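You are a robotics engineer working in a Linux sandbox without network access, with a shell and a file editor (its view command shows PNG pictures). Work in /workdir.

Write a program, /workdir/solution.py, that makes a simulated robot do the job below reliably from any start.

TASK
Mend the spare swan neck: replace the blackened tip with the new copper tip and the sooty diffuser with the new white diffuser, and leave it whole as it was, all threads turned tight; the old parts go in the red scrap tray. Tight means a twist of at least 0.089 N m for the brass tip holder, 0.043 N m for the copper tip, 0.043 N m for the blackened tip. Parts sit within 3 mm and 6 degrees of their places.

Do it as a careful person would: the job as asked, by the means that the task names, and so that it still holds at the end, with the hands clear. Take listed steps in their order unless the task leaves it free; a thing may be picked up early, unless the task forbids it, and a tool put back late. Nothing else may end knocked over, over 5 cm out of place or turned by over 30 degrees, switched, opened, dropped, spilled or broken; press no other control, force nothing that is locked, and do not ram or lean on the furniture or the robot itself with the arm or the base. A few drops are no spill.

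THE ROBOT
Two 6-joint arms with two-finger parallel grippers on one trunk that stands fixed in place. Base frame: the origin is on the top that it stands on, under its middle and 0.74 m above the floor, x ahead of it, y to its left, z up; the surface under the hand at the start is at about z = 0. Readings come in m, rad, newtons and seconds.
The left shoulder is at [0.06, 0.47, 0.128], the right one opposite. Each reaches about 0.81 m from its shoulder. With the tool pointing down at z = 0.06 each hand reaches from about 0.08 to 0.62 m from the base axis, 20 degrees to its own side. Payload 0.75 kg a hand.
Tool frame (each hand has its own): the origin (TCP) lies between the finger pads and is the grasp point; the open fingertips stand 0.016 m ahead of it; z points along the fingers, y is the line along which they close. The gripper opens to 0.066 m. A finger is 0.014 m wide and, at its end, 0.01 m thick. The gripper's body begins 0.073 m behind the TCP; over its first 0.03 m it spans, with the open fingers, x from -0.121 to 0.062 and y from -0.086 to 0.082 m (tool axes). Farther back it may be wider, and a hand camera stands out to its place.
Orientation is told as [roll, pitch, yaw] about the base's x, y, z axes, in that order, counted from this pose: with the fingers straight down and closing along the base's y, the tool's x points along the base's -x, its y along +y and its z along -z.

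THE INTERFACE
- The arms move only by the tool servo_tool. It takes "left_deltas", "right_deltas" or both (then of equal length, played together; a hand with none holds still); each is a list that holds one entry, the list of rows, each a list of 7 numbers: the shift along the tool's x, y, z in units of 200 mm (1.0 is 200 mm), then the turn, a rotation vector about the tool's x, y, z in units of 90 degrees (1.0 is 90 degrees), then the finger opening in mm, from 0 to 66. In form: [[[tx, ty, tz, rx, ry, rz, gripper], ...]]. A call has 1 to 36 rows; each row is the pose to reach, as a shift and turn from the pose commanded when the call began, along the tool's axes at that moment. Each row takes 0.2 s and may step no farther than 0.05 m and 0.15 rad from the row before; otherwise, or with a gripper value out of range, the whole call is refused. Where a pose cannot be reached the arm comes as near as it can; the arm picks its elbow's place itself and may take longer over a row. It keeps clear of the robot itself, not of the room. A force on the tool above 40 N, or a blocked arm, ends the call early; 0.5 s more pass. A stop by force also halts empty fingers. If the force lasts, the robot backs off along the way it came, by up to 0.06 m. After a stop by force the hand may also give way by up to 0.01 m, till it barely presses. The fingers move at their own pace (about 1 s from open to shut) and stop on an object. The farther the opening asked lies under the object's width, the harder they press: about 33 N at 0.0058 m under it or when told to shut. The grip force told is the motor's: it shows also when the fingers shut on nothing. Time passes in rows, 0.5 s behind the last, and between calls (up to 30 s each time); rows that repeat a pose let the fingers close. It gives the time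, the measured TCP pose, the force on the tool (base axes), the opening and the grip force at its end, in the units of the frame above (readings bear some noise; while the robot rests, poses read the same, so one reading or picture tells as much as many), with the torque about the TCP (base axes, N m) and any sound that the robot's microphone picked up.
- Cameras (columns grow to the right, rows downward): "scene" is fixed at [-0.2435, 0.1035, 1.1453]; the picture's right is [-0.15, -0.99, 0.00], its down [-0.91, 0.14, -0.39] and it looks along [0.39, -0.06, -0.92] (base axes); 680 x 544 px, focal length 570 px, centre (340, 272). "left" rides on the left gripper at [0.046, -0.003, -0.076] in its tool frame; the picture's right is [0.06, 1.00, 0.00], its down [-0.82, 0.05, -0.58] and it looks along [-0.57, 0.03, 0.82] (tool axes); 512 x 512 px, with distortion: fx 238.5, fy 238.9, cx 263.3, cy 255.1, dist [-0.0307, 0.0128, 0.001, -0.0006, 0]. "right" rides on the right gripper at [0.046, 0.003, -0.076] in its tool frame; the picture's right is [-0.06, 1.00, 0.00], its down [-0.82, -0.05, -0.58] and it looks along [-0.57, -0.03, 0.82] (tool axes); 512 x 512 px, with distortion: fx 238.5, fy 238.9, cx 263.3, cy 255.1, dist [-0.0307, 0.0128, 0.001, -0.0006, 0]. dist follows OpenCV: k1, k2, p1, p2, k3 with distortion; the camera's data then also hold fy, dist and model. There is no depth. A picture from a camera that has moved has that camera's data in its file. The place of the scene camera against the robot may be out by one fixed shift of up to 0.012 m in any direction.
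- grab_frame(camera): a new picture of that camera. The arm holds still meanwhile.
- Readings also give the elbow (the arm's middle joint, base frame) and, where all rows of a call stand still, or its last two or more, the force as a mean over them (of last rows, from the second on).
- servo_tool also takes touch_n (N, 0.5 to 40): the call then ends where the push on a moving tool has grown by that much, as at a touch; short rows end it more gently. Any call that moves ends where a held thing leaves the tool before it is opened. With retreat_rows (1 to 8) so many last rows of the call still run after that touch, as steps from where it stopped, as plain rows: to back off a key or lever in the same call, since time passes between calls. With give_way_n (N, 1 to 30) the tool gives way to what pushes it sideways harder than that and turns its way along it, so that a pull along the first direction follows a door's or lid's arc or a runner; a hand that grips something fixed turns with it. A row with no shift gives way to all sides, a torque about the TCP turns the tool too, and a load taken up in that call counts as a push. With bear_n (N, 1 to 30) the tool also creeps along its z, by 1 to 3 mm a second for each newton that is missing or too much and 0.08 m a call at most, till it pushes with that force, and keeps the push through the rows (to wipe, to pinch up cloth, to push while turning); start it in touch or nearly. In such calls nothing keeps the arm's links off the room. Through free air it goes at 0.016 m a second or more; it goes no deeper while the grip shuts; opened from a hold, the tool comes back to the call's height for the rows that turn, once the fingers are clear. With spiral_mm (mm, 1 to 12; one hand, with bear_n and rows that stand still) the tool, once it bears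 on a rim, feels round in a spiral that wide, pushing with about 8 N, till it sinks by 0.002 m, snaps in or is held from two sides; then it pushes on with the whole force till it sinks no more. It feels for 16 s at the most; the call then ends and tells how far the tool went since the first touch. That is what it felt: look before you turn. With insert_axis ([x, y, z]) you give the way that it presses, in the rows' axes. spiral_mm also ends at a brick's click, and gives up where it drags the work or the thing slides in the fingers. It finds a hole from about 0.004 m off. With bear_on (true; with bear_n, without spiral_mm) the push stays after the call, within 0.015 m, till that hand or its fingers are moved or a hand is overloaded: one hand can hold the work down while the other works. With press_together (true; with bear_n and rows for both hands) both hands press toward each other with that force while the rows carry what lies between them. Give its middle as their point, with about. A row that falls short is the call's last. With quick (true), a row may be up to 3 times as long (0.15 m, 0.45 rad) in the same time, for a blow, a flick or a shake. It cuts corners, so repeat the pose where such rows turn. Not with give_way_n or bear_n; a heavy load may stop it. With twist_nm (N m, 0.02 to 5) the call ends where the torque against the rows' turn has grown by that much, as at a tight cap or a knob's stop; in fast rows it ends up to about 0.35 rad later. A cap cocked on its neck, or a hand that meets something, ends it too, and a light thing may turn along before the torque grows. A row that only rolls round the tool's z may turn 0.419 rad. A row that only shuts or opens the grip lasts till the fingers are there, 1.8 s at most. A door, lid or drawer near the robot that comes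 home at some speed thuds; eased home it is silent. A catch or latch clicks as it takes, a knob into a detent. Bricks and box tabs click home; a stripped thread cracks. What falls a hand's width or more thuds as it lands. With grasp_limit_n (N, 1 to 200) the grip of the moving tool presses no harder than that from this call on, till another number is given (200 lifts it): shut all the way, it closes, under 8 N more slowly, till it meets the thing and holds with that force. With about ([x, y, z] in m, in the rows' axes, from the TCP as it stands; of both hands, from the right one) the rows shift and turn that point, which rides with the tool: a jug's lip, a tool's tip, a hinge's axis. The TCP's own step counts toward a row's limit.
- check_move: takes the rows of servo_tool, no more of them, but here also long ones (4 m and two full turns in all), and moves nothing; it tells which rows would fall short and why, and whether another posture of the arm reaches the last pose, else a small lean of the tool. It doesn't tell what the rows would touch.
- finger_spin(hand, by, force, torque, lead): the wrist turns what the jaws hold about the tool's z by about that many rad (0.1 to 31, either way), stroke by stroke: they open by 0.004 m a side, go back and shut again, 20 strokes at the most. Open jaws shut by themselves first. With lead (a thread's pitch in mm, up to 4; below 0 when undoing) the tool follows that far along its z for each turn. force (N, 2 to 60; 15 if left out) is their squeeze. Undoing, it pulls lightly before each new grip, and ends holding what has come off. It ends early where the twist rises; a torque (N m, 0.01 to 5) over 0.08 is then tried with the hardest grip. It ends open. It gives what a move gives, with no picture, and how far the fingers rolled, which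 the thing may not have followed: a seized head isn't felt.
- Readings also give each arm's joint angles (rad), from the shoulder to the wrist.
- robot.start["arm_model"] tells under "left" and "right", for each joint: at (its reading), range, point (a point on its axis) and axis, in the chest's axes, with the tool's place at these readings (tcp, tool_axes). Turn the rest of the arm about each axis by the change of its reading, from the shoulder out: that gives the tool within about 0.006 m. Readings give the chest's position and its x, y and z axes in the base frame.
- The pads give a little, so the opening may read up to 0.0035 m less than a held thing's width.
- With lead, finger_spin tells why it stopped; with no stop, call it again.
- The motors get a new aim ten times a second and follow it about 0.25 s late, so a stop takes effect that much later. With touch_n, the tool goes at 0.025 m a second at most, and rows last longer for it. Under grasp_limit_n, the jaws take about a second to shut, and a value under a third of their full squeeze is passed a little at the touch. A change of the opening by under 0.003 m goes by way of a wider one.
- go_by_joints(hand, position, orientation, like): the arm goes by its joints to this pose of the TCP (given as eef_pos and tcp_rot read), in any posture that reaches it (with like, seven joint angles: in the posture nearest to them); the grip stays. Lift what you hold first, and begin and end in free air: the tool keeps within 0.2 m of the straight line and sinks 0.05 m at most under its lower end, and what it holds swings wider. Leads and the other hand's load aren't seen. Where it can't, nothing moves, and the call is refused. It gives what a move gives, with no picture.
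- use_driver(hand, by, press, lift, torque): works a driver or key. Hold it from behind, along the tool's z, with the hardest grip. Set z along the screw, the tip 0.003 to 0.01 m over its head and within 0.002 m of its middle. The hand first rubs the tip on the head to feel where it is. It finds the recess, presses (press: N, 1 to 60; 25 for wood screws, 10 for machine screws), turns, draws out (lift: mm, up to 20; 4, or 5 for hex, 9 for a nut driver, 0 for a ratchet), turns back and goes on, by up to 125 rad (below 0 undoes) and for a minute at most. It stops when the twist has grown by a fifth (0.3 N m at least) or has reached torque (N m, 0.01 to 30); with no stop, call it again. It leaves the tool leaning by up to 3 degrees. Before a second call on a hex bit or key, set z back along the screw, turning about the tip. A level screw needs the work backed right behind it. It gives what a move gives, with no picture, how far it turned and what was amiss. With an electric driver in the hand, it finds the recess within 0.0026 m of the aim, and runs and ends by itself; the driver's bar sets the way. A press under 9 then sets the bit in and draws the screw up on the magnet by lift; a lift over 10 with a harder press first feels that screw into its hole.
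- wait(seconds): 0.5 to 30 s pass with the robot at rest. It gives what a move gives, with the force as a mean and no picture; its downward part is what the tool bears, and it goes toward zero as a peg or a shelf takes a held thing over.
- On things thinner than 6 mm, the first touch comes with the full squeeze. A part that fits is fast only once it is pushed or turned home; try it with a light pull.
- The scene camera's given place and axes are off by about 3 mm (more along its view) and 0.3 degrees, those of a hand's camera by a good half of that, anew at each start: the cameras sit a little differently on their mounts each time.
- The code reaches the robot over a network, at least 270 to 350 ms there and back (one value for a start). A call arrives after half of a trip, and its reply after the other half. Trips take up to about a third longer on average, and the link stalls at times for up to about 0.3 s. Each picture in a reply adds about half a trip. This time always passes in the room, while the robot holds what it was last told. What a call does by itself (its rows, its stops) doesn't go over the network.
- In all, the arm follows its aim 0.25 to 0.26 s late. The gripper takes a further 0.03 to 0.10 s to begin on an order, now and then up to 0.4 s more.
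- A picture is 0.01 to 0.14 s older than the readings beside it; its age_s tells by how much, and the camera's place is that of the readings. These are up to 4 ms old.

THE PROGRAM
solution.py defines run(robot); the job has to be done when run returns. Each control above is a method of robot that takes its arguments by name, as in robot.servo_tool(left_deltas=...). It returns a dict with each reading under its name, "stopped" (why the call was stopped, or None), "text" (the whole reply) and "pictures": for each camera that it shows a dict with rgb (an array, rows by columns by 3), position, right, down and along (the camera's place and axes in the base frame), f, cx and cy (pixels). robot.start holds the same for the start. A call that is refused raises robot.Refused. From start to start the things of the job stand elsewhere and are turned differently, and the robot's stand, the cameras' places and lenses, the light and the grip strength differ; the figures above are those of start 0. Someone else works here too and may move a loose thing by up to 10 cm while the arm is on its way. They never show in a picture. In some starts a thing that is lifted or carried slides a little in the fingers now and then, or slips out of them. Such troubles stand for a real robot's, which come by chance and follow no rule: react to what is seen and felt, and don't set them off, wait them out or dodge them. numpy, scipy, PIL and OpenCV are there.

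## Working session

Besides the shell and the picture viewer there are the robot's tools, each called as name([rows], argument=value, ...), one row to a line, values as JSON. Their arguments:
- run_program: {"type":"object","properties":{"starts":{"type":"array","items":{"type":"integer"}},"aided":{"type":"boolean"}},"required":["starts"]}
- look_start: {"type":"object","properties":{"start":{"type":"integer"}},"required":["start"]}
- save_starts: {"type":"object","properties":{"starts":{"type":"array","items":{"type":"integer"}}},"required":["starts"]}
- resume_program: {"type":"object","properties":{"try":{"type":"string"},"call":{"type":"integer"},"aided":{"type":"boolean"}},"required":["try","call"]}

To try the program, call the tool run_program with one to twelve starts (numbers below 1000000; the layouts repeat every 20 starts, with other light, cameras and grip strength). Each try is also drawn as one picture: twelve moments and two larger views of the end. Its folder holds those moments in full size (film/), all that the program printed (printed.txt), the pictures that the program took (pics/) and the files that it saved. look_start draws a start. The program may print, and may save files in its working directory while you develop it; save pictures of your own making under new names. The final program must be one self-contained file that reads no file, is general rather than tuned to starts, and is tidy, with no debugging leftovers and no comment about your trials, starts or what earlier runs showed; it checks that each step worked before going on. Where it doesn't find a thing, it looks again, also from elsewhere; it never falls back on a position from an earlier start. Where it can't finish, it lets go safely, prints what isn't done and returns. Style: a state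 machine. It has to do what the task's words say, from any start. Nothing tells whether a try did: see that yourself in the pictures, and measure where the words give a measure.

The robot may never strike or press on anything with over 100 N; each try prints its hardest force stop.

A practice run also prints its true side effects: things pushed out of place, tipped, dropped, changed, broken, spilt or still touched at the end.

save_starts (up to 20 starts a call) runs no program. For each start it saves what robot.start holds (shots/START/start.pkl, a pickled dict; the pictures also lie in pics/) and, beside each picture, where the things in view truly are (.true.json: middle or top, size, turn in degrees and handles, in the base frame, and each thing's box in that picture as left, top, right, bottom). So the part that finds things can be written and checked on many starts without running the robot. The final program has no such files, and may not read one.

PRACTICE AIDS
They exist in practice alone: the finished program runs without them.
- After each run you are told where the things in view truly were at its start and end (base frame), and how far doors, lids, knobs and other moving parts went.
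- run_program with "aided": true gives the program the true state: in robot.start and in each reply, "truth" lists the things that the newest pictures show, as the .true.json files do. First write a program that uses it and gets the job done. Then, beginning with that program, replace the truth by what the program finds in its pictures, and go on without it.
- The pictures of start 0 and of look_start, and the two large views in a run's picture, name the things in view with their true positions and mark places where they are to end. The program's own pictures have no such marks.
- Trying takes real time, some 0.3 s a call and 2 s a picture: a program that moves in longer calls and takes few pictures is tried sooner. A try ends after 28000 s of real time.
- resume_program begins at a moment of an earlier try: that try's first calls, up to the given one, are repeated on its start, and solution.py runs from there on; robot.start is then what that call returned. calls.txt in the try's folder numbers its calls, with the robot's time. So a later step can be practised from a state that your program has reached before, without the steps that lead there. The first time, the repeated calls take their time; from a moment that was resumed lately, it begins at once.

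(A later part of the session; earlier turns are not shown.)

```bash
cd /workdir; cat src/h_job.py
```

```text
# --------------------------------------------------------------------------------------------- job

TRANSIT = .215  # fingertips and loads travel at this height, over everything that stands on the table
HOME = np.array([.3, -.4, .28])  # the hand is clear of everything here
OPEN = .066
PATIENCE = 12  # setbacks that one step may have
LOOKOUTS = [(.16, -.19, 1.3), (.23, -.15, 1.2), (.16, -.27, -1.3), (.25, -.36, .6), (.27, -.5, 0), (.2, -.08, -1.3),
            (.4, -.45, 1.5), (.4, -.45, -1.5), (.15, -.02, 0), (.2, -.6, 1.3)]
PARKING = np.array([[.27, -.42, 0], [.26, -.53, 0], [.38, -.42, 0], [.37, -.53, 0], [.4, -.625, 0]])
SLANT, SLANT_ROLL = .9, 1.3  # the lean and the roll at which a part that lies on the last of these spots is taken


class Job:
    """The state machine. Each state is a method that does one thing, checks it and returns the next state."""

    def __init__(self, robot):
        self.robot, self.arm, self.bench = robot, Arm(robot), Bench()
        self.sight, bench = Sight(self.arm), self.bench
        self.plan = [(bench.shroud, self.park, 'take the shroud off'),
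                     (bench.holder, self.secure, 'tighten the holder, so that it stays when the tip is undone'),
                     (bench.old_tip, self.scrap, 'scrap the blackened tip'),
                     (bench.holder, self.park, 'take the holder off'),
                     (bench.old_diffuser, self.scrap, 'scrap the sooty diffuser'),
                     (bench.new_diffuser, self.mount, 'fit the white diffuser'),
                     (bench.holder, self.mount, 'screw the holder on'),
                     (bench.new_tip, self.mount, 'screw the copper tip in'),
                     (bench.shroud, self.mount, 'push the shroud on')]
        self.part, self.goal, _ = self.plan[0]
        self.setbacks, self.grips = 0, []  # of the present step
        self.surveyed = False

    def run(self):
        state = self.survey
        while state:
            try:
                state = state()
            except (Trouble, self.robot.Refused, np.linalg.LinAlgError) as trouble:
                print(f'{state.__name__}: {trouble}')
                if isinstance(trouble, Slipped):
                    self.let_slip()
                self.setbacks += 1
                state = self.recover if self.setbacks <= PATIENCE + 3 else None
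        if self.plan:
            print('Not done:', '; '.join(words for _, _, words in self.plan))

    # ---- moves

    def transit_height(self):
        clear = max(TRANSIT, self.bench.summit() + .015) if self.surveyed else TRANSIT
        return clear + max(.016, self.part.place[2, 3] if self.part.site == HELD else 0)

    def above(self, point, height):
        """The point at this height that is the nearest within easy reach and clear of the screen."""
        shoulder, high = self.arm.chain.shoulder, height > .16
        outward = (np.maximum(point, [-1, -.6 if high else -1, 0]) - shoulder) * [1, 1, 0]
        reach = np.clip(norm(outward), .19, .5 if high else .65)
        return shoulder * [1, 1, 0] + unit(outward) * reach + UP * height

    def route(self, target):
        """The way to a target: up, across and down. A load stays low where the table is clear."""
        arm, height = self.arm, self.transit_height()
        start, end = arm.tool[:3, 3], arm.chain.true_pose(target)[:3, 3]
        if norm((end - start)[:2]) < .02 and abs(target[5] - arm.joints[5]) < .3:
            return [target]
        if self.part.site == HELD and max(start[2], end[2]) < .1:
            low = max(start[2], end[2]) + .02
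            way = [arm.offset(joints, self.above(point, low) - point)
                   for joints, point in ((arm.joints, start), (target, end))]
            if self.room_along([arm.joints, *way], arm.width) > .015 and arm.reaches(*way, target):
                return way + [target]
        way = [arm.stance(self.above(start, height), arm.joints[5])] if start[2] < height - .005 else []
        if end[2] < height - .005:
            way.append(arm.stance(self.above(end, height), target[5]))
        return way + [target]

    def travel(self, target):
        for joints in self.route(target):
            sinks = self.arm.chain.true_pose(joints)[2, 3] < self.arm.tool[2, 3] - .05
            self.arm.glide(joints, .012 if sinks and self.part.site == HELD else .028)

    def room_along(self, targets, opening):
        """The least room that the hand has on a way through these targets."""
        path = targets[:1] + [joints for leg in zip(targets, targets[1:]) for joints in self.arm.line(*leg, .02)]
        return min(self.bench.room(self.arm.chain.true_pose(joints), opening, self.part) for joints in path)

    def lower(self, target, spare=.005):
        """Sinks slowly to a little beyond the target, so that it presses lightly on what it meets.
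        Gives how far above the target it stands."""
        arm = self.arm
        arm.glide(arm.offset(target, -UP * spare), .001, touch_n=20)
        return arm.tool[2, 3] - arm.chain.true_pose(target)[2, 3]

    def set_down(self, target):
        """Sinks in small steps till the held part's foot holds the hand back."""
        arm, level = self.arm, self.arm.chain.true_pose(target)[2, 3]
        arm.settle(arm.offset(target, UP * .006), strict=False)
        for height in np.arange(.0045, -.007, -.0015):
            arm.glide(arm.offset(target, UP * height), touch_n=20)
            if arm.tool[2, 3] - level - height > .0022:
                break

    def upright_lean(self):
        """The lean of the fingers at which the held part is upright. One held end to end counts as lying across."""
        axis = self.part.place[:3, 2]
        return wrapped(np.arctan2(-axis[0], -axis[2]) - .7) + .7 if abs(axis[1]) < .7 else np.pi / 2

    def carrying(self, point, roll, tipped=0.):
        """The stance that has the held part's foot at a point, upright or tipped by an angle."""
        return self.arm.stance(point, roll, self.upright_lean() + tipped, self.part.place[:3, 3])

    def close(self):
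        part, arm = self.part, self.arm
        arm.fingers(0)
        width = part.width_for(arm.tool)
        if not .75 * width < arm.width < width + .0028:
            raise Trouble(f'the fingers have not closed on the {part.name}')
        arm.least_width = .55 * arm.width

    def regrip(self, angle):
        """Takes the part anew with the wrist turned, and centred on the neck, which may have crept."""
        arm, part = self.arm, self.part
        arm.fingers(part.width + .02)
        arm.roll(angle, rate=.4)
        self.track_neck()
        target = arm.stance(self.bench.neck[:3, 3] + UP * (part.level + part.grip), arm.joints[5])
        if norm((arm.chain.true_pose(target) - arm.tool)[:2, 3]) > .0009:
            arm.settle(target)
        self.close()

    def let_go(self, site):
        part, arm = self.part, self.arm
        arm.relax()
        if part.site == HELD:
            part.place = arm.tool @ part.place
        part.site = site
        arm.fingers(arm.width + .02)

    def let_slip(self):
        self.arm.least_width = 0.
        if self.part.site == HELD:
            self.part.site, self.part.place = LOST, self.arm.tool @ self.part.place

    def comes_away(self, height=.004):
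        """Pulls lightly at the gripped part, and tells whether it follows."""
        arm = self.arm
        command, start = arm.command, arm.tool[2, 3]
        arm.glide(arm.offset(arm.joints, UP * height), .001)
        if arm.tool[2, 3] - start > .38 * height:
            return True
        arm.play([command] * 2)
        return False

    def tighten(self):
        """Turns the gripped part in small steps till it bears its twist. False where the wrist runs out first."""
        arm, part, twists = self.arm, self.part, [0.]
        while arm.joints[5] < 2.8:
            step = 0. if twists[-1] > part.twist else .05 if twists[-1] > .04 else .14
            arm.roll(step, -part.pitch * step / FULL_TURN, rate=.07)
            twists.append(arm.reply['right_wrist_torque'][2])
            if min(twists[-2:]) > part.twist or sum(twists[-10:]) / 10 > .8 * part.twist:
                return True
        return False

    # ---- looks

    def look(self):
        """Takes a picture. A held part is measured in it, and then left out of account."""
        view, part = self.sight.look(), self.part
        if part.site == HELD:
            held = view.tool @ part.place
            slide = np.clip(part.shape.top + .01 - inv(part.place)[2, 3], .004, .03)  # as far as the pads still hold it
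            guesses, best = [(held, .004, 0), (held @ pose(-UP * slide / 2), slide / 2, .1)], .4
            if self.setbacks and part.shape is not DIFFUSER:
                guesses.append((part.shape.upended(held), .004, .1))
            for guess, reach, doubt in guesses:
                place, share = locate([view], part.shape, guess, (.002, 0, reach))
                if share - doubt > best:
                    part.place, best = inv(view.tool) @ place, share - doubt
            view.cover_shape(view.eye(view.tool @ part.place), part.shape)
        return view

    def look_from(self, point, roll=0., lean=0.):
        self.travel(self.arm.stance(point, roll, lean))
        return self.look()

    def lookouts(self):
        return (self.look_from(np.array([x, y, .27]), roll) for x, y, roll in LOOKOUTS)

    def seek(self, box, rough, views):
        """Finds a box near a place: in these views, or else from the lookouts, whose views are added."""
        reach, tilt = (.13, 0) if self.surveyed else (.22, .1)
        for view in itertools.chain(list(views), self.lookouts()):
            if view not in views:
                views.append(view)
            place = spot_box(view, box, rough * [1, 1, 0], reach, tilt)
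            if place is not None:
                return place
        raise Trouble('the neck, the board or the tray is not to be seen')

    def find_neck(self, roll, height):
        """Looks down on the neck from this height, and seeks it anew if its plate is not where it was."""
        bench = self.bench
        for _ in range(3):
            view = self.look_from(bench.neck[:3, 3] * [1, 1, 0] + UP * height, roll)
            plate, share = refit_box(view, PLATE, bench.neck)
            if share > .6:
                bench.neck = plate
                return view
            bench.neck = self.seek(PLATE, bench.neck[:3, 3], [view])
        raise Trouble('the neck is not to be seen')

    def track_neck(self):
        """Measures the place of the neck's axis from close by."""
        view, bench = self.look(), self.bench
        place, share = locate([view], bench.stack(), bench.neck, (.006, .006, 0))
        plate, plate_share = refit_box(view, PLATE, place)
        if share < .33 or plate_share < .5 or norm((plate - place)[:3, 3]) > .0028:
            raise Trouble('the neck has moved')
        bench.neck = pose(place[:3, 3], plate[:3, :3])

    def shows_on_neck(self):
        """Looks from two sides whether the part is on the neck, and measures its pose there. The shroud
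        leans where it is not pushed home."""
        part, bench = self.part, self.bench
        views = [self.find_neck(roll, part.entry + part.shape.top + .025) for roll in (1.2, -1.2)]
        middle, half = (part.entry + part.seat) / 2, (part.entry - part.seat) / 2
        leans = span(.05 * (part is bench.shroud), .05)
        fits = [locate(views, part.shape, bench.neck @ nudge([0, 0, middle, x, y, 0]), (.002, .002, half + .003),
                       leans.max() / 2) for x, y in grid(leans, leans)]
        place, share = max(fits, key=lambda result: result[1])
        if share > .55:
            part.place, part.level = place, place[2, 3] - bench.neck[2, 3]
        return share > .55

    def look_at_tray(self):
        """Finds the tray, and measures how much of its floor is covered."""
        tray = self.bench.tray[:3, 3]
        point = np.array([np.clip(tray[0] + .03, .2, .24), min(tray[1] - .15, .03), .25])
        views = [self.look_from(point, self.arm.azimuth(point) - bearing(tray - point), .6)]
        self.bench.tray = self.seek(TRAY, tray, views)
        return covered_area(views[-1], self.bench.tray)

    def has_reached_tray(self):
        area = self.look_at_tray()
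        grown, self.bench.scrap_area = area - self.bench.scrap_area, area
        return grown > .0001

    def candidates(self, part, view, postures):
        """Poses at which a picture seems to show a loose part, the likeliest first."""
        bench = self.bench
        board = spot_box(view, BOARD, bench.board[:3, 3] * [1, 1, 0], .12)
        if board is not None and norm((board - bench.board)[:2, 3]) > .004:
            bench.board = pose(np.r_[board[:2, 3], bench.board[2, 3]], board[:3, :3])
        tiles = bench.tiles()
        found = [result for some in postures for result in scan(view, part.shape, part.colour, tiles, some)]
        return [place for place, share in sorted(found, key=lambda result: -result[1]) if share > .52]

    def outlooks(self, point):
        """Pairs of stances that look at a point from two sides: from over it, or else from farther inward."""
        arm, inward = self.arm, unit((HOME - point) * [1, 1, 0])
        for back, height, twist in grid([0, .07, .14], [.14, .19, .24, .28], [0, -1.5]):
            spot = self.above(point + back * inward, height)
            roll = wrapped(arm.azimuth(spot) - bearing(point - spot)) + twist / 3 if back else twist
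            yield [arm.stance(spot, np.clip(roll, -1.9, 1.9) + side) for side in (1., -1.)]

    def confirm(self, place):
        """Looks closely at a place from two sides. Gives the part's pose and the share of its edges that show."""
        arm, part, views = self.arm, self.part, []
        for stances in self.outlooks(apply(place, UP * part.shape.top / 2)):
            way = [*self.route(stances[0]), stances[1]]
            if self.room_along(way[-3:], OPEN) > .01 and arm.reaches(*way):
                break
        else:
            return place, 0.
        self.travel(stances[0])
        views.append(self.look())
        arm.glide(stances[1])
        views.append(self.look())
        place, share = refine(views, part.shape, place, .01)
        return place, share * (apply(place, part.shape.hull)[:, 2].min() > self.bench.board[2, 3] - .007)

    def sightings(self):
        """Where the part may stand or lie: at its last place, round about it, or anywhere on the table."""
        part, tried = self.part, []
        if part.site == LOOSE:
            yield part.place
        postures = [np.eye(4)], [part.shape.lying(yaw) for yaw in np.arange(15) * np.pi / 15]
        last = self.above(np.minimum(part.place[:3, 3], [.3, -.05, 0]), .26)
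        for view in itertools.chain((self.look_from(last, roll) for roll in (1.2, -1.2)), self.lookouts()):
            for place in self.candidates(part, view, postures)[:2]:
                if all(norm((place - other)[:3, 3]) > .012 or place[:3, 2] @ other[:3, 2] < .8 for other in tried):
< truncated lines 292-338 >
...tance(max(part.grip - .005, .026), np.pi, SLANT, 0)
        shares, banks = ([.1, .3, .5, .7, .88], span(.44, .22)) if shape is SHROUD else ([.3, .5, .7], span(.16, .16))
        for yaw, skew, share, lean, bank in grid([0, np.pi], span(.25, .25), shares, [-.55, -.3, 0, .3, .65], banks):
            cost = 5 + 20 * abs(skew) + 8 * abs(share - .5) + 5 * abs(lean) + .25 * abs(bank) / shape.radius
            yield cost, stance(share * shape.top, yaw + skew, lean, -height * np.tan(lean), bank)
        if shape is not SHROUD:
            for yaw, aside, lean in grid([-np.pi / 2, np.pi / 2], span(.003, .003), span(.3, .3)):
                cost = 12 + 1000 * abs(aside) + 5 * abs(lean)
                yield cost, stance(shape.top / 2, yaw, lean, aside - height * np.tan(lean))

    def choose_grip(self):
        """The best stance for taking the loose part that the arm reaches with some leeway toward its shoulder,
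        one that hovers over it, and the fingers' opening. Grips that have been tried count as worse."""
        arm, part, options = self.arm, self.part, []
        top = apply(part.place, part.shape.hull)[:, 2].max()
        for cost, grip in self.standing_grips() if stands(part.place) else self.lying_grips():
            tool = arm.chain.true_pose(grip)
            opening = part.width_for(tool) + .016
            room = self.bench.room(tool, opening, part)
            if room > -.005 and abs(grip[3]) < 1.3 and grip[4] > .2 and abs(grip[5]) < 3:
                cost += np.interp(room, [-.005, 0, .005], [50, 12, 0])
                cost += 4 * sum(norm(grip - old) < .1 for old in self.grips)
                options.append((cost, grip, top + .026 - tool[2, 3], opening))
        inward = .006 * unit((arm.chain.shoulder - part.place[:3, 3]) * [1, 1, 0])
        for _, grip, rise, opening in sorted(options, key=lambda option: option[0]):
            hover = arm.backed(grip, rise)
            way = [*self.route(hover), grip]
            nearer = [arm.offset(joints, inward) for joints in (grip, arm.backed(grip, rise / 2), hover)]
            if self.room_along(way[-3:], opening) > -.005 and arm.reaches(*way, *nearer):
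                self.grips.append(grip)
                return grip, hover, opening
        raise Trouble(f'the hand cannot get at the {part.name}')

    # ---- states

    def survey(self):
        """Calibrates the arm and finds everything that the job needs."""
        arm, sight, bench = self.arm, self.sight, self.bench
        arm.fingers(.012)
        narrow = next(self.lookouts())
        arm.fingers(OPEN)
        views = [self.look()]
        sight.find_mount([narrow, *views])
        sight.aim(views[0])
        neck = self.seek(PLATE, np.array([.2, -.1, 0]), views)
        board = self.seek(BOARD, np.array([.15, -.25, 0]), views)
        for place, height, roll, lean, back in ((neck, .26, 2.3, 0, 0), (neck, .26, 1.2, .3, .07), (neck, .26, 0, 0, 0),
                                                (neck, .26, -2.3, 0, 0), (neck, .26, -1.2, .3, .07),
                                                (neck, .25, 0, .4, .12), (board, .25, 0, -.3, -.07)):
            heading = turn(UP * (arm.azimuth(place[:3, 3]) - roll))[:, 0]
            views.append(self.look_from(self.above(place[:3, 3] - back * heading, height), roll, lean))
        low = .16 if norm((neck - board)[:2, 3]) > .14 else .25
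        for roll in (1.5, -1.5):
            arm.glide(arm.stance(self.above(board[:3, 3], low), roll))
            views.append(self.look())
        bench.neck, bench.board = sight.calibrate(views, neck, board)
        bench.leaflet = spot_leaflet(views)
        trays = [spot_box(view, TRAY, np.array([.15, .15, 0]), .15) for view in views]
        trays = [place for place in trays if place is not None] or [self.seek(TRAY, np.array([.15, .15, 0]), [])]
        bench.tray = min(trays, key=lambda place: sum(norm((place - other)[:2, 3]) for other in trays))
        for part in (bench.new_diffuser, bench.new_tip):
            found = (place for view in views[::-1] for place in self.candidates(part, view, [[np.eye(4)]]))
            part.place = next(found, bench.board)
        if BOARD.distance(apply(inv(bench.board), bench.new_tip.place[:3, 3])) < .02:
            self.plan.insert(0, (bench.new_tip, self.park, 'move the copper tip, which the board could knock over'))
        self.surveyed = True
        return self.take_up

    def find(self):
        """Finds the part whose turn it is."""
        part = self.part
        if self.setbacks > PATIENCE:
            return self.withdraw
        self.arm.fingers(.05)
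        if part.site == LOST or part.site == ON_NECK and self.setbacks:
            if not self.bench.seat_is_taken(part) and self.shows_on_neck():
                askew = part is self.bench.shroud and part.level > part.seat + .004
                part.site = LOOSE if askew else ON_NECK
                return self.grip_loose if askew else self.grip_mounted
            if part.site == LOST and self.goal == self.scrap and self.has_reached_tray():
                part.site = SCRAPPED
                return self.next_step
        if part.site == ON_NECK:
            return self.grip_mounted
        part.site, part.place = LOOSE, self.search()
        return self.grip_loose

    def grip_mounted(self):
        arm, part, bench = self.arm, self.part, self.bench
        self.find_neck(0, self.transit_height())
        roll = self.rolls(0 if self.goal == self.secure or not part.pitch else 2.4 if part.shape is TIP else 2.1)[0]
        arm.fingers(part.width + .022)
        arm.glide(arm.stance(bench.neck[:3, 3] * [1, 1, 0] + UP * (bench.summit() + .022), roll))
        self.track_neck()
        arm.settle(arm.stance(bench.neck[:3, 3] + UP * (part.level + part.grip), roll))
        self.close()
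        return self.secure if self.goal == self.secure else self.unscrew if part.pitch else self.lift

    def grip_loose(self):
        arm, part = self.arm, self.part
        grip, hover, opening = self.choose_grip()
        arm.fingers(opening)
        self.travel(hover)
        reach = (.004, .004, 0) if stands(part.place) else (0, .004, .004)
        place, share = locate([self.look()], part.shape, part.place, reach)
        if share < .4:
            raise Trouble(f'the {part.name} has moved')
        shift, part.place = (place - part.place)[:3, 3], place
        arm.settle(arm.offset(grip, shift), strict=False)
        self.close()
        return self.lift

    def secure(self):
        if not self.tighten():
            raise Trouble('the holder does not get tight')
        self.let_go(ON_NECK)
        return self.next_step

    def unscrew(self):
        arm, part = self.arm, self.part
        stroke = FULL_TURN * (3 / 4 if part.shape is TIP else 2 / 3)
        rise = part.pitch * stroke / FULL_TURN
        while part.level < part.entry + 3 * part.pitch:
            arm.roll(-stroke, rise)
            part.level += rise
            if part.level > part.entry + .3 * part.pitch and self.comes_away():
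                return self.lift
            self.regrip(stroke)
        raise Trouble(f'the {part.name} does not come loose')

    def lift(self):
        """Lifts the gripped part clear, and sees how it sits in the fingers."""
        arm, part, bench = self.arm, self.part, self.bench
        mounted, level = part.site == ON_NECK, bench.place(part)[2, 3]
        held = pose([0, 0, part.grip], FINGERS_DOWN) if mounted else inv(arm.tool) @ part.place
        part.site, part.place = HELD, held
        if abs(held[1, 2]) < .7:
            part.place = pose(held[:3, 3] * [1, 0, 1], turn([0, self.upright_lean(), 0]) @ FINGERS_DOWN)
        arm.rise(.014, .002)
        arm.rise(max(bench.summit() + .012 - (arm.tool @ part.place)[2, 3], .005) if mounted else .012)
        self.look()
        if (arm.tool @ part.place)[2, 3] < level + .005:
            self.let_go(LOST)
            raise Trouble(f'the {part.name} has stayed behind')
        return self.deliver

    def deliver(self):
        """A part that is to go on the neck but sits badly in the fingers is first put down and taken anew."""
        foot = self.part.place[:3, 3]
        askew = abs(self.upright_lean()) > .04 or abs(foot[0]) > .002 or not -.004 < foot[2] - self.part.grip < .007
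        return self.park if askew and self.goal == self.mount else self.goal

    def park(self):
        """Stands the held part on a free spot of the table. One that lies across the fingers is laid down
        the right way round to be taken at a slant; one that is upside down is first just laid down."""
        arm, part, bench, shape = self.arm, self.part, self.bench, self.part.shape
        spots, lean, roll, tipped = bench.ground(PARKING), self.upright_lean(), 0., 0.
        if abs(lean) > .8:
            tipped = min(-np.sign(lean) * np.pi / 2, SLANT - lean)
            spots = spots[-1:] + [0, -shape.top / 2, shape.radius * abs(np.sin(tipped)) - shape.top * np.cos(tipped)]
            roll = SLANT_ROLL if lean > 2 else wrapped(SLANT_ROLL + bearing(part.place[:3, 2] * [1, -1, 0]))
        spot = spots[np.minimum(bench.distance(spots), .08).argmax()]
        self.travel(self.carrying(spot + UP * .02, roll, tipped))
        self.look()
        self.set_down(self.carrying(spot, roll, tipped))
        self.let_go(LOOSE if tipped > -1.8 else LOST)
        arm.rise(apply(part.place, shape.hull)[:, 2].max() + .03 - arm.tool[2, 3])
        if tipped:
            self.setbacks += 1
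            return self.find
        place, share = locate([self.look()], shape, part.place, (.004, .004, 0))
        if share < .4:
            raise Trouble(f'the {part.name} does not stand where it was put')
        part.place = place
        return self.next_step if self.goal == self.park else self.find

    def scrap(self):
        """Lays the held part in the tray."""
        arm, part, bench = self.arm, self.part, self.bench
        bench.scrap_area = self.look_at_tray()
        along = bench.tray[:3, 0] * np.sign(bench.tray[1, 0])
        spot = bench.tray[:3, 3] + along * (.018 if part.shape is TIP else -.02) + UP * .004
        points = np.r_[apply(part.place, part.shape.hull), grid([-.007, .007], [0], [.016])]
        for lean, roll in grid([.5, .35, .65, .2, .8], [0, -.3, -.6]):
            down = arm.stance(spot, roll, lean, apply(part.place, UP * part.shape.top / 3))
            down = arm.offset(down, UP * (spot[2] - apply(arm.chain.true_pose(down), points)[:, 2].min()))
            over = arm.offset(down, UP * .12)
            room = self.room_along([arm.joints, over, arm.offset(down, UP * .04)], arm.width)
            if room > 0 and arm.reaches(over, down):
                break
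        else:
            raise Trouble('the tray is out of reach')
        back = arm.joints
        arm.glide(over)
        view = self.look()
        around = spot + grid(span(.02, .005), span(.02, .005), [0])
        if sample(view.mask(is_red), view.project(view.camera, around)).mean() < .6:
            arm.glide(back)
            raise Trouble('the tray has moved')
        arm.glide(arm.offset(down, UP * .012), .012)
        self.lower(down, .009)
        self.let_go(LOST)
        arm.glide(over)
        arm.glide(back)
        if not self.has_reached_tray():
            raise Trouble(f'the {part.name} does not show in the tray')
        part.site = SCRAPPED
        return self.next_step

    def mount(self):
        """Sets the held part on the neck."""
        arm, part, bench = self.arm, self.part, self.bench
        roll = -2.7 if part.pitch else 0.

        def at(level):
            return self.carrying(bench.neck[:3, 3] + UP * level, roll)

        self.find_neck(roll, self.transit_height())
        for level in [bench.summit() + .012] + [part.entry + .004] * (part is not bench.shroud):
            arm.settle(at(level), strict=False)
            self.track_neck()
        if self.deliver() != self.mount:
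            return self.park
        arm.settle(at(part.entry + .003), .004)
        part.level = part.entry if part.pitch else part.seat + .02 * (part is bench.shroud)
        if self.lower(at(part.level)) > .003:
            raise Trouble(f'the {part.name} does not go on')
        part.site = ON_NECK
        if part.pitch:
            return self.screw
        if part is bench.shroud:
            arm.glide(at(part.seat - .005), .001, touch_n=35)
        part.level = part.seat
        self.let_go(ON_NECK)
        return self.check

    def screw(self):
        arm, part = self.arm, self.part
        turned = 2.7 - arm.joints[5]
        arm.roll(turned, twist_nm=.12)
        arm.relax()
        if self.comes_away(.0018) and self.comes_away():
            part.site = HELD
            raise Trouble(f'the thread of the {part.name} has not caught')
        while turned < 6.5 * FULL_TURN:
            part.level = max(part.entry - part.pitch * turned / FULL_TURN, part.seat)
            self.regrip(-np.pi / 3 * np.floor((arm.joints[5] + 2.8) / (np.pi / 3)))
            start = arm.joints[5]
            quick = min(2.7 - start, 3.3 * FULL_TURN - turned)
            ran = quick <= 0 or arm.roll(quick, -part.pitch * quick / FULL_TURN, twist_nm=.12)
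            if (not ran or start + quick < 2.69) and self.tighten():
                self.let_go(ON_NECK)
                return self.check
            turned += arm.joints[5] - start
        raise Trouble(f'the {part.name} does not get tight')

    def check(self):
        """Measures whether the part is home."""
        part = self.part
        if not self.shows_on_neck() or part.level - part.seat > .0017:
            raise Trouble(f'the {part.name} is not home')
        part.level = part.seat
        return self.next_step

    def next_step(self):
        print('Done:', self.plan.pop(0)[2])
        return self.take_up if self.plan else self.withdraw

    def take_up(self):
        (self.part, self.goal, _), self.setbacks, self.grips = self.plan[0], 0, []
        return self.find

    def recover(self):
        """Gets the hand clear and takes the step up again. Every other time, and when giving up, a held
        part is first put down."""
        arm, part = self.arm, self.part
        arm.relax()
        if part.site != HELD:
            arm.fingers(min(max(arm.width, part.width) + .012, OPEN))
        arm.glide(arm.backed(arm.joints, .02) if self.setbacks % 2 else arm.offset(arm.joints, UP * .02), .004)
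        if arm.tool[2, 3] < .15:
            arm.glide(arm.offset(arm.joints, self.above(arm.tool[:3, 3], .15) - arm.tool[:3, 3]), .015)
        if part.site == HELD:
            return self.deliver if self.setbacks % 2 and self.setbacks <= PATIENCE else self.park
        return self.survey if not self.surveyed and self.setbacks <= PATIENCE else self.find

    def withdraw(self):
        self.arm.fingers(.05)
        self.travel(self.arm.stance(HOME))


def run(robot):
    Job(robot).run()
```

```bash
cd /workdir; sed -n 288,340p src/h_job.py; cat dev/build.py; ls runs | tail -20
```

```text
        last = self.above(np.minimum(part.place[:3, 3], [.3, -.05, 0]), .26)
        for view in itertools.chain((self.look_from(last, roll) for roll in (1.2, -1.2)), self.lookouts()):
            for place in self.candidates(part, view, postures)[:2]:
                if all(norm((place - other)[:3, 3]) > .012 or place[:3, 2] @ other[:3, 2] < .8 for other in tried):
                    tried.append(place)
                    yield place

    def search(self):
        """The pose of the loose part. A doubtful find counts only where no better one turns up."""
        found, best = None, .53
        for place, share in map(self.confirm, self.sightings()):
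            if share > .66:
                return place
            if share > best:
                found, best = place, share
        self.setbacks += 2
        if found is None:
            raise Trouble(f'the {self.part.name} is not to be seen')
        return found

    # ---- grips

    def rolls(self, near):
        """Rolls of the hand for gripping the upright part, the nearest first. The holder is taken by its flats."""
        place, rolls = self.bench.place(self.part), span(2.7, .3)
        if self.part is self.bench.holder:
            flat = (self.arm.azimuth(place[:3, 3]) - bearing(place[:3, 0])) % (np.pi / 3)
            rolls = flat + np.arange(-3, 3) * np.pi / 3
        return sorted((roll for roll in rolls if abs(roll) < 2.85), key=lambda roll: abs(roll - near))

    def standing_grips(self):
        """Stances that take the standing part, each with its drawback."""
        part = self.part
        heights = part.grip + np.array([0, .006, .012] if part.shape is TIP else [0])
        for roll, lean, aside, height in grid(self.rolls(0), [0, -.2, -.35, -.5], [0, .0045, -.0045], heights):
            cost = abs(roll) * (1 - 30 * lean) - 20 * lean + 1500 * abs(aside) + 1000 * (height - part.grip)
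            yield cost, self.arm.stance(apply(part.place, UP * (height - .011)), roll, lean, (aside, 0, .011))

    def lying_grips(self):
        """Stances that take the lying part: at a slant from its top end, or else from above or end to end."""
        arm, part, shape = self.arm, self.part, self.part.shape
        height = .017 - shape.radius

        def stance(along, yaw, lean, ahead, bank=0.):
            yaw += bearing(part.place[:3, 2])
            lift = height + (shape.radius + .014) * abs(bank)
            point = apply(part.place, UP * along) + turn(UP * yaw) @ [ahead, 0, lift]
            return arm.stance(point, np.clip(wrapped(arm.azimuth(point) - yaw), -2.95, 2.95), lean, bank=bank)

        if self.goal != self.scrap:
            yield 0, stance(max(part.grip - .005, .026), np.pi, SLANT, 0)
        shares, banks = ([.1, .3, .5, .7, .88], span(.44, .22)) if shape is SHROUD else ([.3, .5, .7], span(.16, .16))
        for yaw, skew, share, lean, bank in grid([0, np.pi], span(.25, .25), shares, [-.55, -.3, 0, .3, .65], banks):
import glob,sys
src=''.join(open(f).read() for f in sorted(glob.glob('/workdir/src/*.py'))).rstrip()+'\n'
open('/workdir/dev/sol.py','w').write(src)
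if len(sys.argv)>1:
    open('/workdir/solution.py','w').write(src+''.join(open(f).read() for f in sys.argv[1:] if f!='final'))
054_start668
055_start668
056_start773
056_start794
056_start815
056_start836
056_start857
056_start878
056_start899
056_start920
057_start1004
057_start1025
057_start1046
057_start1067
057_start1088
057_start1109
057_start836
057_start941
057_start962
057_start983
```

```bash
cd /workdir; cat src/a_geometry.py src/b_shapes.py src/g_bench.py
```

```text
"""Mend the spare swan neck: a new diffuser and a new tip go in, the old ones into the scrap tray.

The right arm does all the work. It first calibrates itself on the neck's base plate and the spares
board, finds every part by fitting its outline to the hand camera's pictures, and then runs through
the states of `Job`. Lengths are in metres, angles in radians, poses are 4 x 4 matrices.
"""
import itertools
import re

import cv2
import numpy as np
from scipy.spatial.transform import Rotation

# ---------------------------------------------------------------------------------------- geometry

inv = np.linalg.inv
norm = np.linalg.norm
FULL_TURN = 2 * np.pi
UP = np.array([0., 0., 1.])
FINGERS_DOWN = np.diag([-1., 1., -1.])


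def pose(position=(0, 0, 0), rotation=None):
    matrix = np.eye(4)
    matrix[:3, 3] = position
    if rotation is not None:
        matrix[:3, :3] = rotation
    return matrix


def turn(vector):
    return cv2.Rodrigues(np.array(vector, float))[0]


def turn_between(start, end):
    """The rotation vector, in the outer axes, that takes one orientation to another."""
    return Rotation.from_matrix(end[:3, :3] @ start[:3, :3].T).as_rotvec()


def nudge(six):
    return pose(six[:3], turn(six[3:]))


def on_table(x, y, yaw=0.):
    return pose([x, y, 0], turn(UP * yaw))


def shifted(matrix, shift):
    return pose(matrix[:3, 3] + shift, matrix[:3, :3])


def apply(matrix, points):
    return np.asarray(points) @ matrix[:3, :3].T + matrix[:3, 3]


def unit(vectors):
    return vectors / (norm(vectors, axis=-1, keepdims=True) + 1e-12)


def bearing(vector):
    return np.arctan2(vector[1], vector[0])


def wrapped(angle):
    return (angle + np.pi) % FULL_TURN - np.pi


def stands(place):
    return abs(place[2, 2]) > .9


def squared_up(axes):
    left, _, right = np.linalg.svd(np.array(axes, float).T)
    return left @ right


def grid(*axes):
    return np.stack(np.meshgrid(*axes, indexing='ij'), -1).reshape(-1, len(axes))


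def span(half, step):
    return np.arange(-round(half / step), round(half / step) + 1) * step


def robust_fit(residuals, start, spread, mean=0., rounds=5, scale=.4):
    """Gauss-Newton with Cauchy weights on pixel residuals and a Gaussian prior on the unknowns."""
    x, spread = np.array(start, float), np.array(spread, float)
    for _ in range(rounds):
        errors = residuals(x)
        slopes = np.stack([residuals(x + step * 1e-4) - errors for step in np.diag(spread)], 1) * 1e4
        weights = 1 / (1 + (errors / scale) ** 2)
        normal = slopes.T @ (slopes * weights[:, None]) + np.eye(len(x))
        x -= spread * np.linalg.solve(normal, slopes.T @ (errors * weights) + (x - mean) / spread)
    return x


# ------------------------------------------------------------------------------------------ shapes
# A shape tells the edges that an eye at a given place sees: points, tangents and outward directions.
# `tint` is the mix of red, green and blue that rises from the shape to its surroundings, if one does.


class Box:
    def __init__(self, low, high, tint=None, colour=None):
        self.low, self.high, self.tint, self.colour = np.array(low), np.array(high), tint, colour
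        self.middle = np.r_[(self.low + self.high)[:2] / 2, self.high[2]]

    def distance(self, points):
        return np.maximum(self.low - points, points - self.high).max(-1)

    def edges(self, eye):
        found = []
        for along in range(3):
            a, b = (along + 1) % 3, (along + 2) % 3
            for sign_a, sign_b in grid([-1, 1], [-1, 1]):
                outward = np.eye(3)[a] * sign_a + np.eye(3)[b] * sign_b
                corner = np.where(outward > 0, self.high, self.low)
                facing = (eye - corner) * outward > 0
                if facing[a] != facing[b]:
                    steps = np.arange(.003, (self.high - self.low)[along] - .002, .0025)[:, None]
                    tangent = np.eye(3)[along]
                    found.append(np.broadcast_arrays(corner + steps * tangent, tangent, outward))
        return np.concatenate(found, 1)


class Lathe:
    """A turned shape about z. `profile` lists (radius, height) in mm, up the outside and down the
    bore; `rims` are the corners that show as edges and `walls` the stretches whose outline does."""
    tint = None

    def __init__(self, profile, rims, walls):
        self.profile, self.rims, self.walls = np.array(profile) / 1000, rims, walls
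        self.radius, self.top = self.profile.max(0)
        self.bounds = Box([-self.radius, -self.radius, 0], [self.radius, self.radius, self.top])
        self.hull = np.r_[self.hoop(1, 0), self.hoop(1, self.top)]
        self.body = np.r_[self.hoop(.6, .4 * self.top), self.hoop(.75, .9 * self.top)]

    def hoop(self, share, height):
        angles = np.linspace(0, 2 * np.pi, 12, endpoint=False)
        return share * self.radius * np.stack([np.cos(angles), np.sin(angles), 0 * angles], 1) + height * UP

    def flanks(self, eye):
        """Points that show just beside the shape, to its left and right."""
        side, height = grid([-1, 1], [.1, .3, .5, .7, .9]).T[..., None]
        return side * unit(np.cross(UP, eye)) * (self.radius + .005) + height * self.top * UP

    def lying(self, yaw):
        """Its pose on its side, with its middle over the origin and its top toward `yaw`."""
        return pose(UP * self.radius, turn(UP * yaw)) @ pose([-self.top / 2, 0, 0], turn([0, np.pi / 2, 0]))

    def upended(self, place):
        return place @ pose(UP * self.top, turn([np.pi, 0, 0]))

    def edges(self, eye):
        found = []
        for radius, height in self.profile[list(self.rims)]:
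            angles = np.linspace(0, 2 * np.pi, int(max(12, radius / .0002)), endpoint=False)
            radial = np.stack([np.cos(angles), np.sin(angles), 0 * angles], 1)
            found.append([radius * radial + height * UP, np.cross(UP, radial), radial])
        for wall in self.walls:
            (r0, z0), (r1, z1) = self.profile[wall:wall + 2]
            taper = (r1 - r0) / (z1 - z0)
            cosine = (r0 + taper * (eye[2] - z0)) / max(norm(eye[:2]), 1e-6)
            for side in (-1, 1) if abs(cosine) < .9 else ():
                angle = np.arctan2(eye[1], eye[0]) + side * np.arccos(cosine)
                radial = np.array([np.cos(angle), np.sin(angle), 0])
                tangent = taper * radial + UP
                steps = np.arange(.001, z1 - z0, .002)[:, None]
                found.append(np.broadcast_arrays(r0 * radial + z0 * UP + steps * tangent, tangent, radial))
        found = np.concatenate(found, 1)
        return found[:, ~self.hides(found[0], eye)]

    def hides(self, points, eye, margin=-.0001):
        """Whether the line of sight to each point passes through the shape's material."""
        sight = points[:, None] + unit(eye - points)[:, None] * np.geomspace(.001, .2, 40)[:, None]
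        radius, height = norm(sight[..., :2], axis=-1) - margin, sight[..., 2]
        inside = np.zeros(radius.shape, bool)
        for (r0, z0), (r1, z1) in zip(self.profile, np.roll(self.profile, -1, 0)):
            if z0 != z1:
                crossed = (height > z0) != (height > z1)
                inside ^= crossed & (radius < r0 + (height - z0) * (r1 - r0) / (z1 - z0))
        return inside.any(1)


class Stack:
    """Turned shapes on one axis, each with the height of its foot."""
    tint = None

    def __init__(self, *layers):
        self.layers = layers
        self.top = max(shape.top + height for shape, height in layers)

    def edges(self, eye):
        found = []
        for shape, height in self.layers:
            edges = shape.edges(eye - UP * height)
            edges[0] += UP * height
            hidden = np.zeros(edges.shape[1], bool)
            for other, level in self.layers:
                if other is not shape:
                    hidden |= other.hides(edges[0] - UP * level, eye - UP * level)
            found.append(edges[:, ~hidden])
        return np.concatenate(found, 1)


class Fingers:
    """The outline of both fingers as the hand camera sees it, in the tool frame."""
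    tint = (1, 1, 1)
    corners = np.array([[15.6, 18.4, -18.], [9.45, 0., 17.25], [-.77, -.12, 16.95], [-17.7, 4.6, -29.25]]) / 1000

    def __init__(self, opening):
        self.sides = [(self.corners + [0, opening / 2, 0]) * [1, sign, 1] for sign in (-1, 1)]

    def edges(self, eye):
        found = []
        for side, sign in zip(self.sides, (-1, 1)):
            outwards = [[1, 0, 1], [0, -sign, 0], [0, -sign, 0]]
            for start, end, outward, count in zip(side, side[1:], outwards, (16, 8, 16)):
                steps = np.linspace(.15, .85, count)[:, None]
                found.append(np.broadcast_arrays(start + steps * (end - start), end - start, outward))
        return np.concatenate(found, 1)


def is_blue(red, green, blue):
    return (blue > 1.3 * red) & (blue > 1.13 * green) & (blue > .17)


def is_wood(red, green, blue):
    return (red > 1.3 * blue) & (green > 1.15 * blue) & (green > .72 * red) & (red > .15)


def is_red(red, green, blue):
    return (red > 2 * green) & (green < 1.3 * blue) & (red > .2)


def is_copper(red, green, blue):
    return (red > 1.28 * green) & (green > 1.1 * blue) & (red > .18)


def is_brass(red, green, blue):
    return (red > 1.1 * green) & (green > 1.5 * blue)


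def is_dark(red, green, blue):
    return red + green + blue < 1.35


def is_white(red, green, blue):
    return (red < 1.15 * blue) & (green > 1.06)


def is_warm(red, green, blue):
    return (red > 1.03 * blue) & (red < 1.2 * blue) & (green > .35)


PLATE = Box([-.095, -.055, .004], [.055, .055, .0195], (2, 0, -1), is_blue)
BOARD = Box([-.0606, -.0407, .003], [.0606, .0407, .019], (-1, 0, 1.7), is_wood)
TRAY = Box([-.063, -.0485, .001], [.063, .0485, .028], (-.7, 1, 0), is_red)
ABOVE_PLATE = np.r_[grid([-.075, -.0625, -.05], [-.012, 0, .012], [.04, .055]),
                    grid([-.03, -.015], [0], [.045]), grid([0], [0], np.arange(.08, .15, .01))]
ROUND_PLATE = np.r_[grid([-.105, .065], span(.06, .015), [.01]), grid(span(.08, .016) - .02, [-.065, .065], [.01])]

CLAMP = Box([-.11, -.028, 0], [-.035, .028, .062])
TUBE = Box([-.045, -.014, 0], [.014, .014, .128])
LEAFLET = Box([0, -.212, -.05], [.3, .212, .3])

NECK = Lathe([(13.3, 103.5), (13.8, 111.5), (10.5, 112), (10.6, 128.3), (4, 128.3), (3.9, 149), (3.2, 150), (0, 150),
              (0, 103.5)], rims=(0, 1, 2, 3, 6), walls=(0, 2, 4))
DIFFUSER = Lathe([(9.9, 0), (9.85, 16), (4.6, 15.8), (4.6, 0)], rims=(0, 1, 2), walls=(0,))
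HOLDER = Lathe([(7.05, 0), (7, 8), (8, 8), (8, 18), (7, 18), (6.75, 26.2), (3.5, 25.7), (3.5, 13), (5, 13), (5, 0)],
               rims=(0, 5, 6, 9), walls=(0, 4))
TIP = Lathe([(3, 0), (3, 6), (5, 6), (4.85, 25), (3.2, 30), (0, 30), (0, 0)], rims=(0, 2, 4), walls=(0, 2, 3))
SHROUD = Lathe([(13.8, 0), (14, 59), (11.1, 84), (8.5, 84), (11, 59), (11, 0)], rims=(0, 2, 3), walls=(0, 1))


# ------------------------------------------------------------------------------------------- bench

ON_NECK, LOOSE, HELD, LOST, SCRAPPED = 'on the neck', 'loose', 'in the hand', 'lost', 'in the tray'
WALL, SIDE = .6, -.8  # the most x and the least y that the hand goes to
SCREEN = Box([-.5, -1.5, .25], [.31, -.735, 1.])  # it hangs close beside the table


class Part:
    """`seat` is the height of its foot on the neck and `entry` the height at which the foot first meets
    its mate. `grip` is the height of the TCP over the foot, `width` what the fingers read on it, and
    `twist` the torque that it is turned to."""

    def __init__(self, name, shape, colour, site, seat, entry, grip, width, pitch=0., twist=0.):
        self.name, self.shape, self.colour, self.site = name, shape, colour, site
        self.seat, self.entry, self.grip, self.width = seat, entry, grip, width
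        self.pitch, self.twist = pitch, twist
        self.level = seat  # the height of its foot while it is on the neck
        self.place = None  # the pose of its foot: in the base frame, or in the tool frame while it is held

    def width_for(self, tool):
        """What the fingers read on it in this pose: its width, or its length where they take it end to end."""
        endwise = self.site == LOOSE and abs(self.place[:3, 2] @ tool[:3, 1]) > .7
        return self.shape.top - .001 if endwise else self.width


def hand_points(opening):
    """Points on the gripper and the wrist in the tool frame, and the room that each should have."""
    back, across, out, side = grid(np.arange(0, .09, .005), [-1, 0, 1], [0, 1], [-1, 1]).T
    fingers = np.c_[across * (.007 + .22 * back), side * (opening / 2 + out * (.01 + .45 * back)), .016 - back]
    rail = grid(np.linspace(-.04, .035, 6), np.linspace(-.086, .086, 13), [-.073, -.092, -.11])
    cameras = grid(np.linspace(-.121, .062, 14), span(.033, .0165), [-.073, -.092, -.11, -.14])
    body = np.r_[rail, cameras, grid(span(.06, .03), span(.06, .03), [-.17, -.2, -.23, -.26])]
    return np.r_[fingers, body], np.r_[.0015 + .08 * back, np.full(len(body), .008)]


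class Bench:
    """What is known of the things on the table."""

    def __init__(self):
        tip = dict(seat=.164, entry=.168, grip=.025, width=.0085, pitch=.001, twist=.1)
        diffuser = dict(seat=.128, entry=.15, grip=.0205, width=.0182)
        self.old_diffuser = Part('sooty diffuser', DIFFUSER, is_dark, ON_NECK, **diffuser)
        self.new_diffuser = Part('white diffuser', DIFFUSER, is_white, LOOSE, **diffuser)
        self.holder = Part('tip holder', HOLDER, is_brass, ON_NECK, .144, .149, .023, .0136, .00125, .165)
        self.old_tip = Part('blackened tip', TIP, is_dark, ON_NECK, **tip)
        self.new_tip = Part('copper tip', TIP, is_copper, LOOSE, **tip)
        self.shroud = Part('shroud', SHROUD, is_warm, ON_NECK, .112, .144, .053, .0266)
        self.parts = self.old_diffuser, self.new_diffuser, self.holder, self.old_tip, self.new_tip, self.shroud
        self.neck = self.board = self.tray = self.leaflet = None
        self.scrap_area = 0.  # how much of the tray's floor the old parts cover

    def place(self, part):
        """The pose of a part that is not in the hand. The holder's flats face along its y."""
        return self.neck @ pose(UP * part.level, turn(UP * np.pi / 2)) if part.site == ON_NECK else part.place

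    def seat_is_taken(self, part):
        return any(other is not part and other.shape is part.shape and other.site == ON_NECK for other in self.parts)

    def stack(self):
        parts = [part for part in self.parts if part.site == ON_NECK]
        if self.shroud in parts:
            parts = [self.shroud]
        return Stack((NECK, 0), *[(part.shape, part.level) for part in parts])

    def summit(self):
        return self.neck[2, 3] + self.stack().top

    def ground(self, points):
        """The points under these on which a part can rest: on the table, the board, the plate or in the tray."""
        level = np.full(points.shape[:-1], self.board[2, 3])
        for box, place, height in ((BOARD, self.board, .02), (PLATE, self.neck, .02), (TRAY, self.tray, .004)):
            local = apply(inv(place), points) * [1, 1, 0] + UP * box.middle[2] / 2
            level[box.distance(local) < 0] += height
        return points * [1, 1, 0] + level[..., None] * UP

    def tiles(self):
        """Patches of all the points that a part may rest on, in front of the leaflet and beside it."""
        middles = grid(np.arange(-.025, .6, .05), np.arange(-.725, .3, .05), [0])
        middles = middles[LEAFLET.distance(apply(inv(self.leaflet), middles)) > -.005]
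        return self.ground(middles[:, None] + grid(span(.025, .0025), span(.025, .0025), [0]))

    def distance(self, points, without=None):
        """How far each point is from the nearest thing on the table."""
        boxes = [(PLATE, self.neck), (CLAMP, self.neck), (TUBE, self.neck), (NECK.bounds, self.neck),
                 (BOARD, self.board), (TRAY, self.tray), (LEAFLET, self.leaflet)]
        for part in self.parts:
            if part is not without and part.site in (ON_NECK, LOOSE):
                boxes.append((part.shape.bounds, self.place(part)))
        return np.min([box.distance(apply(inv(place), points)) for box, place in boxes if place is not None], 0)

    def room(self, tool, opening, part):
        """How much room the hand has to spare in this pose, with the part that it holds or is to take.
        It is to stay over the table."""
        points, needed = hand_points(opening)
        if part.site == HELD:
            load = apply(part.place, part.shape.hull)
            points, needed = np.r_[points, load], np.r_[needed, np.zeros(len(load))]
        points = apply(tool, points)
        x, y, z = points.T
        gaps = self.distance(points, part), z - self.board[2, 3] + .002, WALL - x, y - SIDE, SCREEN.distance(points)
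        return (np.min(gaps, 0) - needed).min()
```

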